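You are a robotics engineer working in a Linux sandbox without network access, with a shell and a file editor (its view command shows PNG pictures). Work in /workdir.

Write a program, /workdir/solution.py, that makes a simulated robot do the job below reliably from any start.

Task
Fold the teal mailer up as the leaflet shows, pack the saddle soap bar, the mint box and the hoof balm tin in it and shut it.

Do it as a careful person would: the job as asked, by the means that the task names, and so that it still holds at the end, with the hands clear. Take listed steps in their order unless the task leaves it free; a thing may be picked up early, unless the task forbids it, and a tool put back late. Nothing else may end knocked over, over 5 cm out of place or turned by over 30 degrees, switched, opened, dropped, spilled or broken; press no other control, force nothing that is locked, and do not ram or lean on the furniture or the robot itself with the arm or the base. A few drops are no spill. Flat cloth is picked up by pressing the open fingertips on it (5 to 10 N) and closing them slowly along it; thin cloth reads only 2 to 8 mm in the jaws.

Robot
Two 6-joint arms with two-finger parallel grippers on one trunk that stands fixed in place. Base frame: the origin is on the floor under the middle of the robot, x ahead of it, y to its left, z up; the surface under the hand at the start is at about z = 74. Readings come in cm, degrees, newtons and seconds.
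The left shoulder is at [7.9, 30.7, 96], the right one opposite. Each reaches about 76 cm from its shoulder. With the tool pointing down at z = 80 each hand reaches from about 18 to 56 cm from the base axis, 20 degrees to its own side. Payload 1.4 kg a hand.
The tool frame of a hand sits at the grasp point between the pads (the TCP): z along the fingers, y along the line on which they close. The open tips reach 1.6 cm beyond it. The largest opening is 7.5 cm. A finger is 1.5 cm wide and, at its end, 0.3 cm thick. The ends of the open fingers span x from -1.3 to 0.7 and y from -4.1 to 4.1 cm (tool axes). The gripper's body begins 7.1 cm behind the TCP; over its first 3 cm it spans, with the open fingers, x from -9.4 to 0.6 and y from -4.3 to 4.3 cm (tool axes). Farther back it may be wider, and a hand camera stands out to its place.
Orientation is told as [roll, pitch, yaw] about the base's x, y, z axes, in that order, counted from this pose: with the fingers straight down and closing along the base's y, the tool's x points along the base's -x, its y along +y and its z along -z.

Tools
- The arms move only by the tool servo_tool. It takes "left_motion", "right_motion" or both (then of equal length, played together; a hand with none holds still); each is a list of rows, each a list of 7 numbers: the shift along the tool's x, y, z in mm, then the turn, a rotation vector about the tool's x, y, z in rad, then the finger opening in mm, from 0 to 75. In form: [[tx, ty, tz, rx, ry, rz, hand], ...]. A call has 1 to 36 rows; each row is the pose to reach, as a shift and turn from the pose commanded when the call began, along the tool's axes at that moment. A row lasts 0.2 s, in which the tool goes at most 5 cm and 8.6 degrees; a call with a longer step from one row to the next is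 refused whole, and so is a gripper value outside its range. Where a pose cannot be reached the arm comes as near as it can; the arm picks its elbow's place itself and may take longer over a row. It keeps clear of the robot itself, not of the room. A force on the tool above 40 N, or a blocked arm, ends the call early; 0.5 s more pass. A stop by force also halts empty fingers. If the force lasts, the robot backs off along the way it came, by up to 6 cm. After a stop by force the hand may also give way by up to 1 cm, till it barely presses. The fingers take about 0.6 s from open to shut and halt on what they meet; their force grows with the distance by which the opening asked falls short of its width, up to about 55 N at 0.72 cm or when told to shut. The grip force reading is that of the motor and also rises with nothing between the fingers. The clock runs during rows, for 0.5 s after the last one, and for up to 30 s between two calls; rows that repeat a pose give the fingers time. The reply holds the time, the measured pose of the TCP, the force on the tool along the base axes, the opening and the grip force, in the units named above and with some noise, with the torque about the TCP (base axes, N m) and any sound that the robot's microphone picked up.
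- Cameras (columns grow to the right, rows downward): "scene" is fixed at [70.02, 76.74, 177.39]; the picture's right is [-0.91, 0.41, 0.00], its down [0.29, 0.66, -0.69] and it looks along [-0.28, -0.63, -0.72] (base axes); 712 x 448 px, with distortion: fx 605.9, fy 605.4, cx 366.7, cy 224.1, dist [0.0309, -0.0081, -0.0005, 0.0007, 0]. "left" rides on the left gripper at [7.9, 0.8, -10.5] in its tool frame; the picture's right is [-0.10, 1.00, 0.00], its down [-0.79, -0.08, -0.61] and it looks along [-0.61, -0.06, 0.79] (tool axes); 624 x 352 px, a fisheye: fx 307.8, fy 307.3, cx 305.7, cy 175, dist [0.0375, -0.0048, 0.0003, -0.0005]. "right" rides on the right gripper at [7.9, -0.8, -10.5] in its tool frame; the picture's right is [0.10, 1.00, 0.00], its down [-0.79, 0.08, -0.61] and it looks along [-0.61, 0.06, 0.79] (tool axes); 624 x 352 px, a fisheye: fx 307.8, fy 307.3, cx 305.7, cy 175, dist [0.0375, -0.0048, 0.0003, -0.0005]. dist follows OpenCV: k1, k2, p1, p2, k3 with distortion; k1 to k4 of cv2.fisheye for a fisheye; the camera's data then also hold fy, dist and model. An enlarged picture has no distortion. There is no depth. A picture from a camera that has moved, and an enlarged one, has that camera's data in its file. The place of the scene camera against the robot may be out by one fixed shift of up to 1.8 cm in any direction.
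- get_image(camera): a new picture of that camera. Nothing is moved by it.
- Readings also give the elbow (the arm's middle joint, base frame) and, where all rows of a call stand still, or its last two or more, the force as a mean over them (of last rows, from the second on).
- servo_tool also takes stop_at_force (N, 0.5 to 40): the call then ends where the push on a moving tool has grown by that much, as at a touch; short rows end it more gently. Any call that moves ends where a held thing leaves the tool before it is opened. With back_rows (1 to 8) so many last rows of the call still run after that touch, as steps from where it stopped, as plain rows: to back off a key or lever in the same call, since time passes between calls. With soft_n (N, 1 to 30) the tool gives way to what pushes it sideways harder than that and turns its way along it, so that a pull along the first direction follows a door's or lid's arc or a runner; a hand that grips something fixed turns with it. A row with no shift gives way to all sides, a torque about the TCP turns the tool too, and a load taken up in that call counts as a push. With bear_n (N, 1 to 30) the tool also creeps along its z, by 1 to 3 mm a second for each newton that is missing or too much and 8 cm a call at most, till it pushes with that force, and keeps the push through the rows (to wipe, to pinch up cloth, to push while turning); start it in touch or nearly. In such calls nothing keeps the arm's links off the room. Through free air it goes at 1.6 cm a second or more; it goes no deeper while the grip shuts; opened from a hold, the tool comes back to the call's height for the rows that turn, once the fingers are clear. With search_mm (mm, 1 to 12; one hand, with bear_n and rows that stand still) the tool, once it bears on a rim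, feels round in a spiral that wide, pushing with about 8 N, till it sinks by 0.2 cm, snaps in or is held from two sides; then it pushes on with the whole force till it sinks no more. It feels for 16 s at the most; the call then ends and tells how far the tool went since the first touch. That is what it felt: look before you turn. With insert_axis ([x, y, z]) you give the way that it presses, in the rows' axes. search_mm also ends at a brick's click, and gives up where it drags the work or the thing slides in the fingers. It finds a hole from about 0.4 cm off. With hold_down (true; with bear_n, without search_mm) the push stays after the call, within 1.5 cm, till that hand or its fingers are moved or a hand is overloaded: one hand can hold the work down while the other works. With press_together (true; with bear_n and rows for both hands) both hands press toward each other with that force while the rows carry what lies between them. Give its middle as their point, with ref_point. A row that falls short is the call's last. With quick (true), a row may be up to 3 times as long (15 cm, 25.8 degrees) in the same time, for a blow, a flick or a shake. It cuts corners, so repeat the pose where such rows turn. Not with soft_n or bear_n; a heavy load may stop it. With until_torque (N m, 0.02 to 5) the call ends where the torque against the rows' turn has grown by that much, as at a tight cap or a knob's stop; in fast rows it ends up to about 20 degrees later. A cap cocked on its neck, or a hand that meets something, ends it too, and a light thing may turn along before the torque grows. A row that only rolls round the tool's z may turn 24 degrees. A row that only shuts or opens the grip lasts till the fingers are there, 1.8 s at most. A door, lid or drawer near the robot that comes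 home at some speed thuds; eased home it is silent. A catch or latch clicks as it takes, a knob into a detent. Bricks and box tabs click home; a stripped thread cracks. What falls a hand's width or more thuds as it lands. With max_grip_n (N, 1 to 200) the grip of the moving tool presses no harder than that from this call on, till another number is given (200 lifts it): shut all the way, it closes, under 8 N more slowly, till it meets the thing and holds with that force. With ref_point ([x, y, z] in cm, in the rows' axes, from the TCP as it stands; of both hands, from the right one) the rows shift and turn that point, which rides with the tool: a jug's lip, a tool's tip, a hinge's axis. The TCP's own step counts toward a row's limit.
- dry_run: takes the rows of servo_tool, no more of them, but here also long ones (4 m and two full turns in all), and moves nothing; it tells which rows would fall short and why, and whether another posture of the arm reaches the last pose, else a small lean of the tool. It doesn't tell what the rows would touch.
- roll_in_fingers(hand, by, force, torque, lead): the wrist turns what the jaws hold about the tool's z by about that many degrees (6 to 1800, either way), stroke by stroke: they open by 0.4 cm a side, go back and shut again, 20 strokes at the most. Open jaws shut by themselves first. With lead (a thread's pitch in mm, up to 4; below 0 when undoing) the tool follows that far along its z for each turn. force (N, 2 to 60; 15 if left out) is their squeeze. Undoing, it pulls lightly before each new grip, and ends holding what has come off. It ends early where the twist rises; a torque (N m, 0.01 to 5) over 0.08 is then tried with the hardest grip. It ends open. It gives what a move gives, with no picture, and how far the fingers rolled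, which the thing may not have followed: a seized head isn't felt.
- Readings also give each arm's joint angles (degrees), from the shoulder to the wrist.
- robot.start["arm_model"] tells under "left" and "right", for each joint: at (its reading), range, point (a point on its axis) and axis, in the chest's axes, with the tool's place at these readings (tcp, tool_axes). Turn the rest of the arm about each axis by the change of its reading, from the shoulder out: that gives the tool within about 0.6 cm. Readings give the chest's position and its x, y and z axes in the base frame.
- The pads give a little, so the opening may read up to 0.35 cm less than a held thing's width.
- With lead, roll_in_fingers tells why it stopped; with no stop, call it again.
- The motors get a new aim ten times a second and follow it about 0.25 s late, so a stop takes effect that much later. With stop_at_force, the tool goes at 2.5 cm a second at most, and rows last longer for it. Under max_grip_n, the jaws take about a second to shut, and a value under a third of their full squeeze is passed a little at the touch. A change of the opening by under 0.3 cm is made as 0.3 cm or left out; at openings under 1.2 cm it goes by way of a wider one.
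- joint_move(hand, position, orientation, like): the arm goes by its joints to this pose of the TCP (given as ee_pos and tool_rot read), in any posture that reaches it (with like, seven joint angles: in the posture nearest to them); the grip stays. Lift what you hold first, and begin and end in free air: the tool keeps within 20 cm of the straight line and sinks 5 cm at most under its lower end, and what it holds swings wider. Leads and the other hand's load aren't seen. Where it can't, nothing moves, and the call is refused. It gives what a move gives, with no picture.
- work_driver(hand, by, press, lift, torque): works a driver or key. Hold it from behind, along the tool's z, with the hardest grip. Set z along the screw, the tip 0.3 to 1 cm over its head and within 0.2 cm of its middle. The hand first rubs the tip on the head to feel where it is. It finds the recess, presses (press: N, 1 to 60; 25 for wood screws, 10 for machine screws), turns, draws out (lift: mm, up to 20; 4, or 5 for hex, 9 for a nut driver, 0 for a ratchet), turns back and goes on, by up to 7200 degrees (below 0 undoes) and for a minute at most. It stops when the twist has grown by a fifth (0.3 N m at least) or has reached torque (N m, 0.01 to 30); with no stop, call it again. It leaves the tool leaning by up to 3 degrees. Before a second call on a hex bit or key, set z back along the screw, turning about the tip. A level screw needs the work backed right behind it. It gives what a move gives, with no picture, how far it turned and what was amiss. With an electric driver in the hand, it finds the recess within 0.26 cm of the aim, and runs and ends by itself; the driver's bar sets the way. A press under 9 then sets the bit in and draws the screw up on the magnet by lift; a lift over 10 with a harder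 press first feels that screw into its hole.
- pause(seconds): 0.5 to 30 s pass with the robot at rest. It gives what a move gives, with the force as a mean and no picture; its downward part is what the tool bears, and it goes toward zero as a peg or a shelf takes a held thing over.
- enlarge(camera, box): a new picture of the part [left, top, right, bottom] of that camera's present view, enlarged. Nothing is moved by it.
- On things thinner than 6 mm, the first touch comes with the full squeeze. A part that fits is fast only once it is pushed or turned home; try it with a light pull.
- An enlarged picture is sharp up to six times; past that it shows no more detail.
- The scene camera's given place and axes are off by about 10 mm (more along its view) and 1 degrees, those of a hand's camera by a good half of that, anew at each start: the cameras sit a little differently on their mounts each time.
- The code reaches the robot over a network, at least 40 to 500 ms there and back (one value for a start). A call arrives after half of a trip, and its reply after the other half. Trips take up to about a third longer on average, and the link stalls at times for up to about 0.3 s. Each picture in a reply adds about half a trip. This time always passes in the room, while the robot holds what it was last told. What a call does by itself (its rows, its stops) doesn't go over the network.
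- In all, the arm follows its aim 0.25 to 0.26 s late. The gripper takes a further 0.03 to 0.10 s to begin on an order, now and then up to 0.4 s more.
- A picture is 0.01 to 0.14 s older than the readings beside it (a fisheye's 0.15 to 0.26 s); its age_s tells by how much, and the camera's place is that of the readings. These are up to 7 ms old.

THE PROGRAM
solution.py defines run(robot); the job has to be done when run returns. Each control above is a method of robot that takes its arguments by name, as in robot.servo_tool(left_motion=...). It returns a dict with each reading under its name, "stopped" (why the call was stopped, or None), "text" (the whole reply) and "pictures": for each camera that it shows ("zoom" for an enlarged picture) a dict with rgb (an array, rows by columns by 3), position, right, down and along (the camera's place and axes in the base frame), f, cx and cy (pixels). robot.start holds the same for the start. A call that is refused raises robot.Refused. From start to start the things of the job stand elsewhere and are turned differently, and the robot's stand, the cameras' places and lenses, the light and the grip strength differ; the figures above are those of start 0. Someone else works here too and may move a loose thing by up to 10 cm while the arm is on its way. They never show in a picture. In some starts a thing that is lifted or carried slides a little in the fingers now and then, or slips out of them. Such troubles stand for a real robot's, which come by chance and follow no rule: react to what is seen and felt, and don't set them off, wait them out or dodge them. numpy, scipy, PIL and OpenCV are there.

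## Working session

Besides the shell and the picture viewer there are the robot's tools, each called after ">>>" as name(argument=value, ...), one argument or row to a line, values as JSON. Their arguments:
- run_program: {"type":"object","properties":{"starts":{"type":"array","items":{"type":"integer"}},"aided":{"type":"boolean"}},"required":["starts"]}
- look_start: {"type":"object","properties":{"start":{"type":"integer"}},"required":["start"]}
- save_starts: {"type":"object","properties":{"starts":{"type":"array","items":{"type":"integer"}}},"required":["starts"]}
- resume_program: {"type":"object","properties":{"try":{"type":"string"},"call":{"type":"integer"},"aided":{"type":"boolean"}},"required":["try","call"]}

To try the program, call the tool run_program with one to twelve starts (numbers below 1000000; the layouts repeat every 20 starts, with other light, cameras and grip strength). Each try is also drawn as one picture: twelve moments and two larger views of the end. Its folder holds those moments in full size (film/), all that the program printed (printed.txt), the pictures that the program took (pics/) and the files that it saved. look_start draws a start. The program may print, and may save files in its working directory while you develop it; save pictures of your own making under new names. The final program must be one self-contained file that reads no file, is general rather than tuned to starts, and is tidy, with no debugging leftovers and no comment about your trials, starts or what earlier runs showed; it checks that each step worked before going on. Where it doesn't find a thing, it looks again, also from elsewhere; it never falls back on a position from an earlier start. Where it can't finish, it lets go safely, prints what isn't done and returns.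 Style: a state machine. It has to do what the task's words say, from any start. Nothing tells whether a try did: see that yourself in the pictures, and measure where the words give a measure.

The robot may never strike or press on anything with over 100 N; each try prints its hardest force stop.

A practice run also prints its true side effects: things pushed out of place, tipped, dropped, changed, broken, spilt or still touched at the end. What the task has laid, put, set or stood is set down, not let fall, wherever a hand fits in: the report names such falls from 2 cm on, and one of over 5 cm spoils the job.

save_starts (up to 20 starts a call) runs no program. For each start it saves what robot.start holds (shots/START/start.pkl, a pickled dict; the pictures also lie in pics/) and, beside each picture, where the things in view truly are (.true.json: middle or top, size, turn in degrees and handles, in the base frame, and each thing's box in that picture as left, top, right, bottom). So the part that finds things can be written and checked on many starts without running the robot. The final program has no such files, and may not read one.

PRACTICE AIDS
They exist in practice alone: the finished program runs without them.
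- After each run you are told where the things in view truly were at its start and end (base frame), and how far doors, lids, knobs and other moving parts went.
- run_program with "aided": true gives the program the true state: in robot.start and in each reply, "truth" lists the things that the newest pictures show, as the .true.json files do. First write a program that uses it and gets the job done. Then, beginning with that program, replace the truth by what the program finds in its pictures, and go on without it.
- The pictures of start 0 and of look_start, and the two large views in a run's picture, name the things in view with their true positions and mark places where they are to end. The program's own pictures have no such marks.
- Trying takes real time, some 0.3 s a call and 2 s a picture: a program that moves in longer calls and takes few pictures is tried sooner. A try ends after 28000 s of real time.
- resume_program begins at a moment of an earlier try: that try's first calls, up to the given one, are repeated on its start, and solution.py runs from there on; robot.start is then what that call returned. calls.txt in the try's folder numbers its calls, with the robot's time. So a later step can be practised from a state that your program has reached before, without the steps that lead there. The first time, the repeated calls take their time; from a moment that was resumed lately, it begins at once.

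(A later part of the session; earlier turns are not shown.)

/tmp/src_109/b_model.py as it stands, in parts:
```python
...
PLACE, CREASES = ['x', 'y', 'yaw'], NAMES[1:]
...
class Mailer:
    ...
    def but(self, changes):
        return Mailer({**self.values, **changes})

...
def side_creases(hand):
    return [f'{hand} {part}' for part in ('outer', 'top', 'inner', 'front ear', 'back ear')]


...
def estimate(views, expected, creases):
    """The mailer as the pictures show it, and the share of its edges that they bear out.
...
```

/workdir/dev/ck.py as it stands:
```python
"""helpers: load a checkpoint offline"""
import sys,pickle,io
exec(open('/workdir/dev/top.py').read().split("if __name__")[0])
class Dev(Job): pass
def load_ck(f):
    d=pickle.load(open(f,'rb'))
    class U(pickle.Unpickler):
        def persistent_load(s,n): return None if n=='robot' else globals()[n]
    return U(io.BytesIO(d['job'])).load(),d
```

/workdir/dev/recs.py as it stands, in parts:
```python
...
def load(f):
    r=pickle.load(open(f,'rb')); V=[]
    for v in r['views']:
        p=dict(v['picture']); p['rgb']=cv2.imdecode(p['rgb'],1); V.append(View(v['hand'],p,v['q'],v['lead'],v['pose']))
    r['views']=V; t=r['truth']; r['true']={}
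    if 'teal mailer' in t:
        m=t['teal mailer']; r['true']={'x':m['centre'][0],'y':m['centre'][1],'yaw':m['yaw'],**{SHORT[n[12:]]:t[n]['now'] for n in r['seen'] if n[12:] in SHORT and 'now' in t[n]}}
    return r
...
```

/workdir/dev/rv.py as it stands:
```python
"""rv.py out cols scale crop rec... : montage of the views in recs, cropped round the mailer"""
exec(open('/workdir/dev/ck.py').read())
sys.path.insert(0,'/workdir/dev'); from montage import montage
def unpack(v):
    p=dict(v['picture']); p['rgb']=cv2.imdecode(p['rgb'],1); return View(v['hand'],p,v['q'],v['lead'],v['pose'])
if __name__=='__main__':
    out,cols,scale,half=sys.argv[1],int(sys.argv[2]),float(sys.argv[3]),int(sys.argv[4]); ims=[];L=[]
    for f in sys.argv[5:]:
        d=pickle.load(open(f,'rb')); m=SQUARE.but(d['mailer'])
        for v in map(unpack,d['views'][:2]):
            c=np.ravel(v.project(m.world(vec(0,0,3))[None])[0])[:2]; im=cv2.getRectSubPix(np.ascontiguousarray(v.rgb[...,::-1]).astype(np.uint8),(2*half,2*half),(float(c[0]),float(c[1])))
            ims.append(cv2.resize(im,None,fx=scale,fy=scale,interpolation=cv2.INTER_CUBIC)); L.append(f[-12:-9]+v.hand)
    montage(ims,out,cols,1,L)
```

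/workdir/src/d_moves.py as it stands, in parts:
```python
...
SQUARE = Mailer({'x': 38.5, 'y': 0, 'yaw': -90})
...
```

View /tmp/a.png

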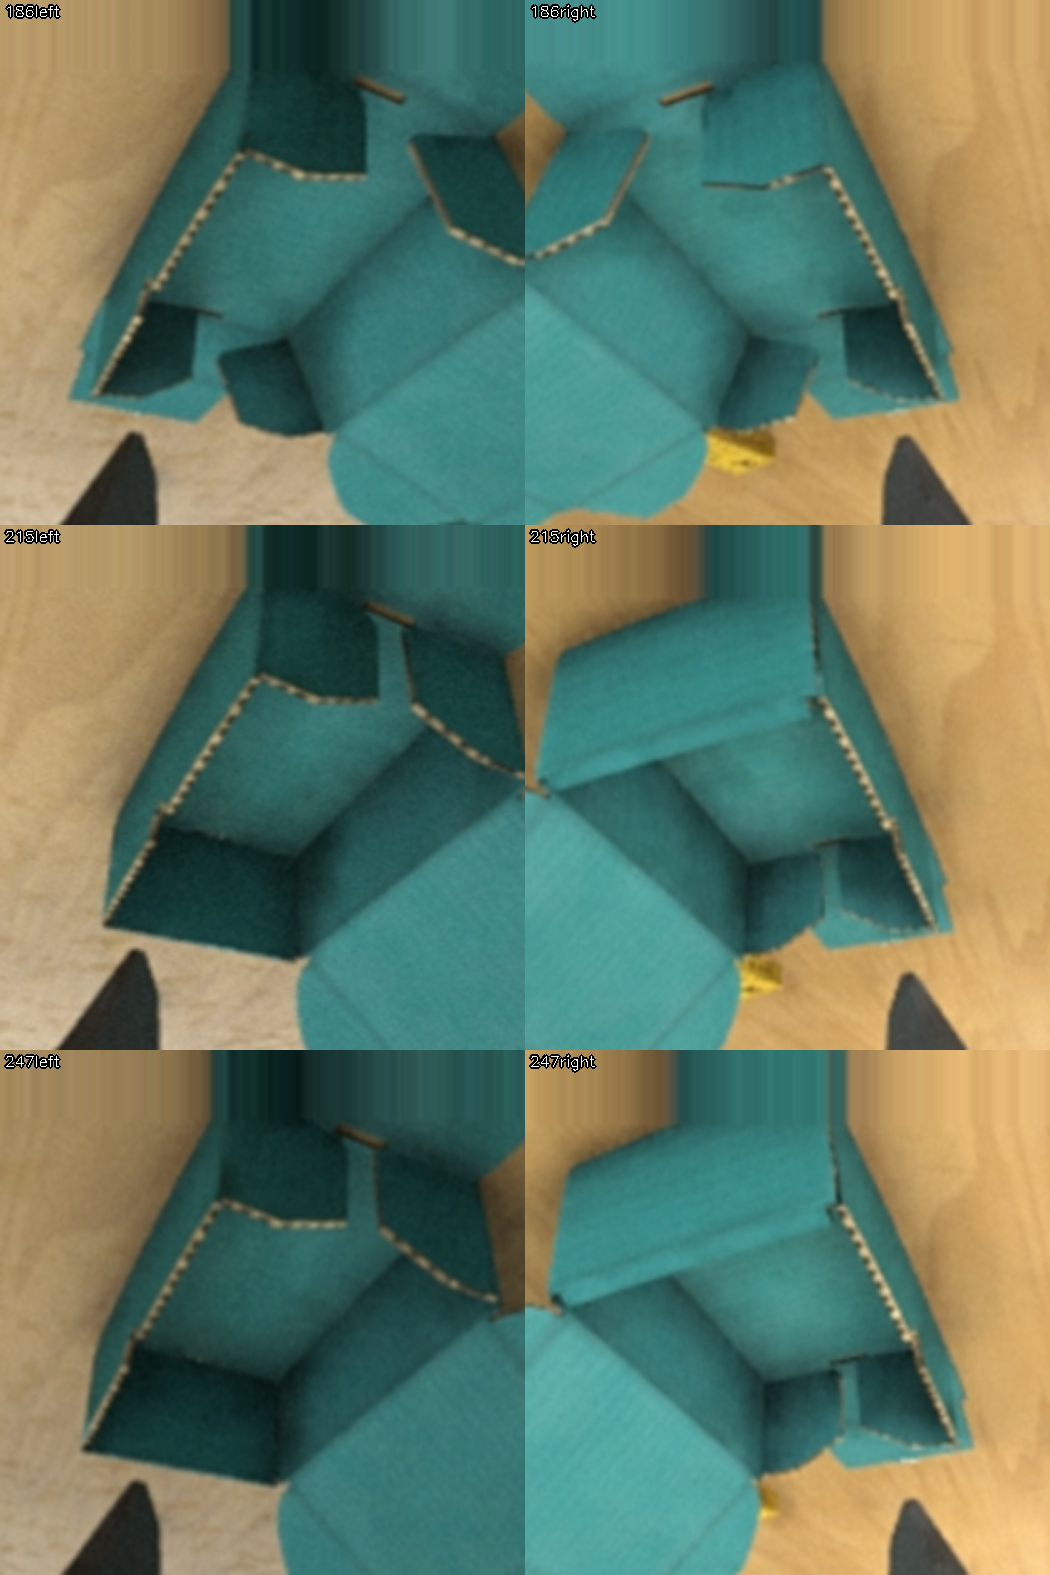

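```bash
cd /workdir; python3 - <<'E'
import pickle,glob,numpy as np
def row(f,h):
    d=pickle.load(open(f,'rb')); T=d['truth']; n=[f'teal mailer {h} '+x for x in('outer wall','wall top','inner wall')]
    if not all(k in d['seen'] for k in n): return
    o,t,i=[T[k]['now'] for k in n]
    if o<80: return
    r=np.radians; X=9.33+6.3*np.cos(r(o))+.67*np.cos(r(o+t))+5.93*np.cos(r(o+t+i)); Z=6.3*np.sin(r(o))+.67*np.sin(r(o+t))+5.93*np.sin(r(o+t+i))
    return f'{f[18:25]} {f[-12:-9]} {h[0]} {d["state"][0]} {o} {t} {i} X={X:.2f} Z={Z:.2f}'
for s in range(40,52):
    out=[]
    for h in('right','left'):
        R=[r for f in sorted(glob.glob(f'/workdir/runs/113_start{s}/rec_[123]*look*')) if (r:=row(f,h))]
        out+=[r for r in R if ' side ' in r or ' lock ' in r][:1 if s!=44 else 4]+[r for r in R if ' lock ' in r][:1]
    print('\n'.join(dict.fromkeys(out)))
E
```

```text
start40 264 r side 89.6 81.1 98.2 X=8.60 Z=0.48
start40 308 r lock 89.6 81.1 98.1 X=8.59 Z=0.48
start40 300 l side 89.7 76.8 102.3 X=8.59 Z=0.53
start40 308 l lock 89.6 86.1 93.2 X=8.59 Z=0.42
start41 234 r side 89.6 78.1 101.1 X=8.60 Z=0.51
start41 242 r lock 89.6 81.8 97.5 X=8.60 Z=0.47
start41 267 l side 89.6 82.3 96.9 X=8.59 Z=0.47
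start42 221 r side 89.6 80.3 99.0 X=8.60 Z=0.49
start42 247 l side 89.6 81.3 98.0 X=8.60 Z=0.48
start43 228 r side 89.6 80.7 98.5 X=8.59 Z=0.48
start43 264 l side 89.6 80.4 98.9 X=8.60 Z=0.49
start44 215 r side 89.9 69.7 109.0 X=8.57 Z=0.61
start44 236 r lock 89.8 70.1 107.8 X=8.48 Z=0.60
start44 247 r lock 89.7 70.3 107.2 X=8.44 Z=0.61
start44 273 l side 89.6 80.3 99.0 X=8.60 Z=0.49
start44 281 l lock 89.5 88.4 90.9 X=8.59 Z=0.40
start45 231 r side 89.6 80.9 98.3 X=8.59 Z=0.48
start45 257 l side 89.6 79.8 99.4 X=8.59 Z=0.49
start46 220 r side 89.6 80.2 99.0 X=8.59 Z=0.49
start46 256 l side 89.6 80.6 98.7 X=8.60 Z=0.48
start47 187 r side 89.6 77.9 101.3 X=8.60 Z=0.52
start47 205 r lock 89.6 81.8 97.5 X=8.60 Z=0.47
start47 231 l side 89.6 80.0 99.3 X=8.60 Z=0.49
start48 229 r side 89.6 80.8 98.4 X=8.59 Z=0.48
start48 264 l side 89.6 81.3 98.0 X=8.60 Z=0.48
start49 217 r side 89.6 79.5 99.7 X=8.59 Z=0.50
start49 253 l side 89.6 80.3 99.0 X=8.60 Z=0.49
start50 225 r side 89.6 79.7 99.6 X=8.60 Z=0.50
start50 251 l side 89.6 80.2 99.1 X=8.60 Z=0.49
start51 242 r side 89.6 79.9 99.4 X=8.60 Z=0.49
start51 280 l side 89.6 81.1 98.2 X=8.60 Z=0.48
```

```bash
cd /workdir; export OMP_NUM_THREADS=1; sed -n '/^def alternatives/,/^def fit_edges/p' src/b_model.py; cat > /tmp/t.py <<'E'
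exec(open('/workdir/dev/rv.py').read().split("if __name__")[0])
import glob
for f in sorted(glob.glob('/workdir/runs/113_start44/rec_[234]*look*'))[4:14]:
    d=pickle.load(open(f,'rb')); m=SQUARE.but(d['mailer']); V=list(map(unpack,d['views']))
    r,a=estimate(V,m,[n for n in CREASES if n not in side_creases('left')]); T=d['truth']
    print(f[-12:],round(a,2),[round(r['right '+k]) for k in('outer','top','inner','front ear','back ear')],[round(T['teal mailer right '+k]['now']) for k in('outer wall','wall top','inner wall')])
E
python3 /tmp/t.py
```

```text
def alternatives(mailer, name):
    """Other ways in which this crease, and those that go with it, may stand."""
    *hand, kind = name.split()
    angles = np.arange(*RANGES[kind], 5.0)
    changes = [{name: angle} for angle in angles]
    if kind == 'back':
        changes += [{'back': angle, 'lid': mailer['lid'] + share * (mailer['back'] - angle)}
                    for angle in angles for share in (1, 1.5) if abs(mailer['back'] - angle) < 25]
    if kind == 'lid':
        changes += [{'lid': angle, 'tuck': 180 - angle} for angle in np.arange(60, 92, 2.5)]
    if kind == 'outer':
        changes += [dict(zip(side_creases(*hand), state)) for state in SIDE_STATES]
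    return changes


def side_creases(hand):
    return [f'{hand} {part}' for part in ('outer', 'top', 'inner', 'front ear', 'back ear')]


def fit_edges(views, mailer, creases, reach):
273_look.pkl 0.79 [52, 89, 25, 90, 83] [50, 54, 62]
281_look.pkl 0.8 [52, 35, 82, 89, 87] [50, 54, 62]
298_look.pkl 0.75 [52, 91, 23, 85, 90] [50, 54, 62]
308_look.pkl 0.81 [52, 81, 33, 99, 87] [50, 54, 62]
322_look.pkl 0.76 [60, 93, 24, 105, 90] [50, 54, 62]
332_look.pkl 0.77 [52, 77, 38, 95, 87] [50, 54, 62]
347_look.pkl 0.73 [30, 94, 90, 104, 90] [37, 57, 63]
357_look.pkl 0.78 [40, 92, 27, 94, 83] [38, 57, 63]
393_look.pkl 0.78 [42, 78, 41, 8, 7] [40, 57, 63]
411_look.pkl 0.7 [44, 31, 93, 100, 87] [43, 58, 64]
```

```bash
cd /workdir; wc -l src/*.py
```

```text
   178 src/a_base.py
   503 src/b_model.py
   161 src/c_rig.py
   475 src/d_moves.py
   204 src/e_items.py
   527 src/f_job.py
  2048 total
```

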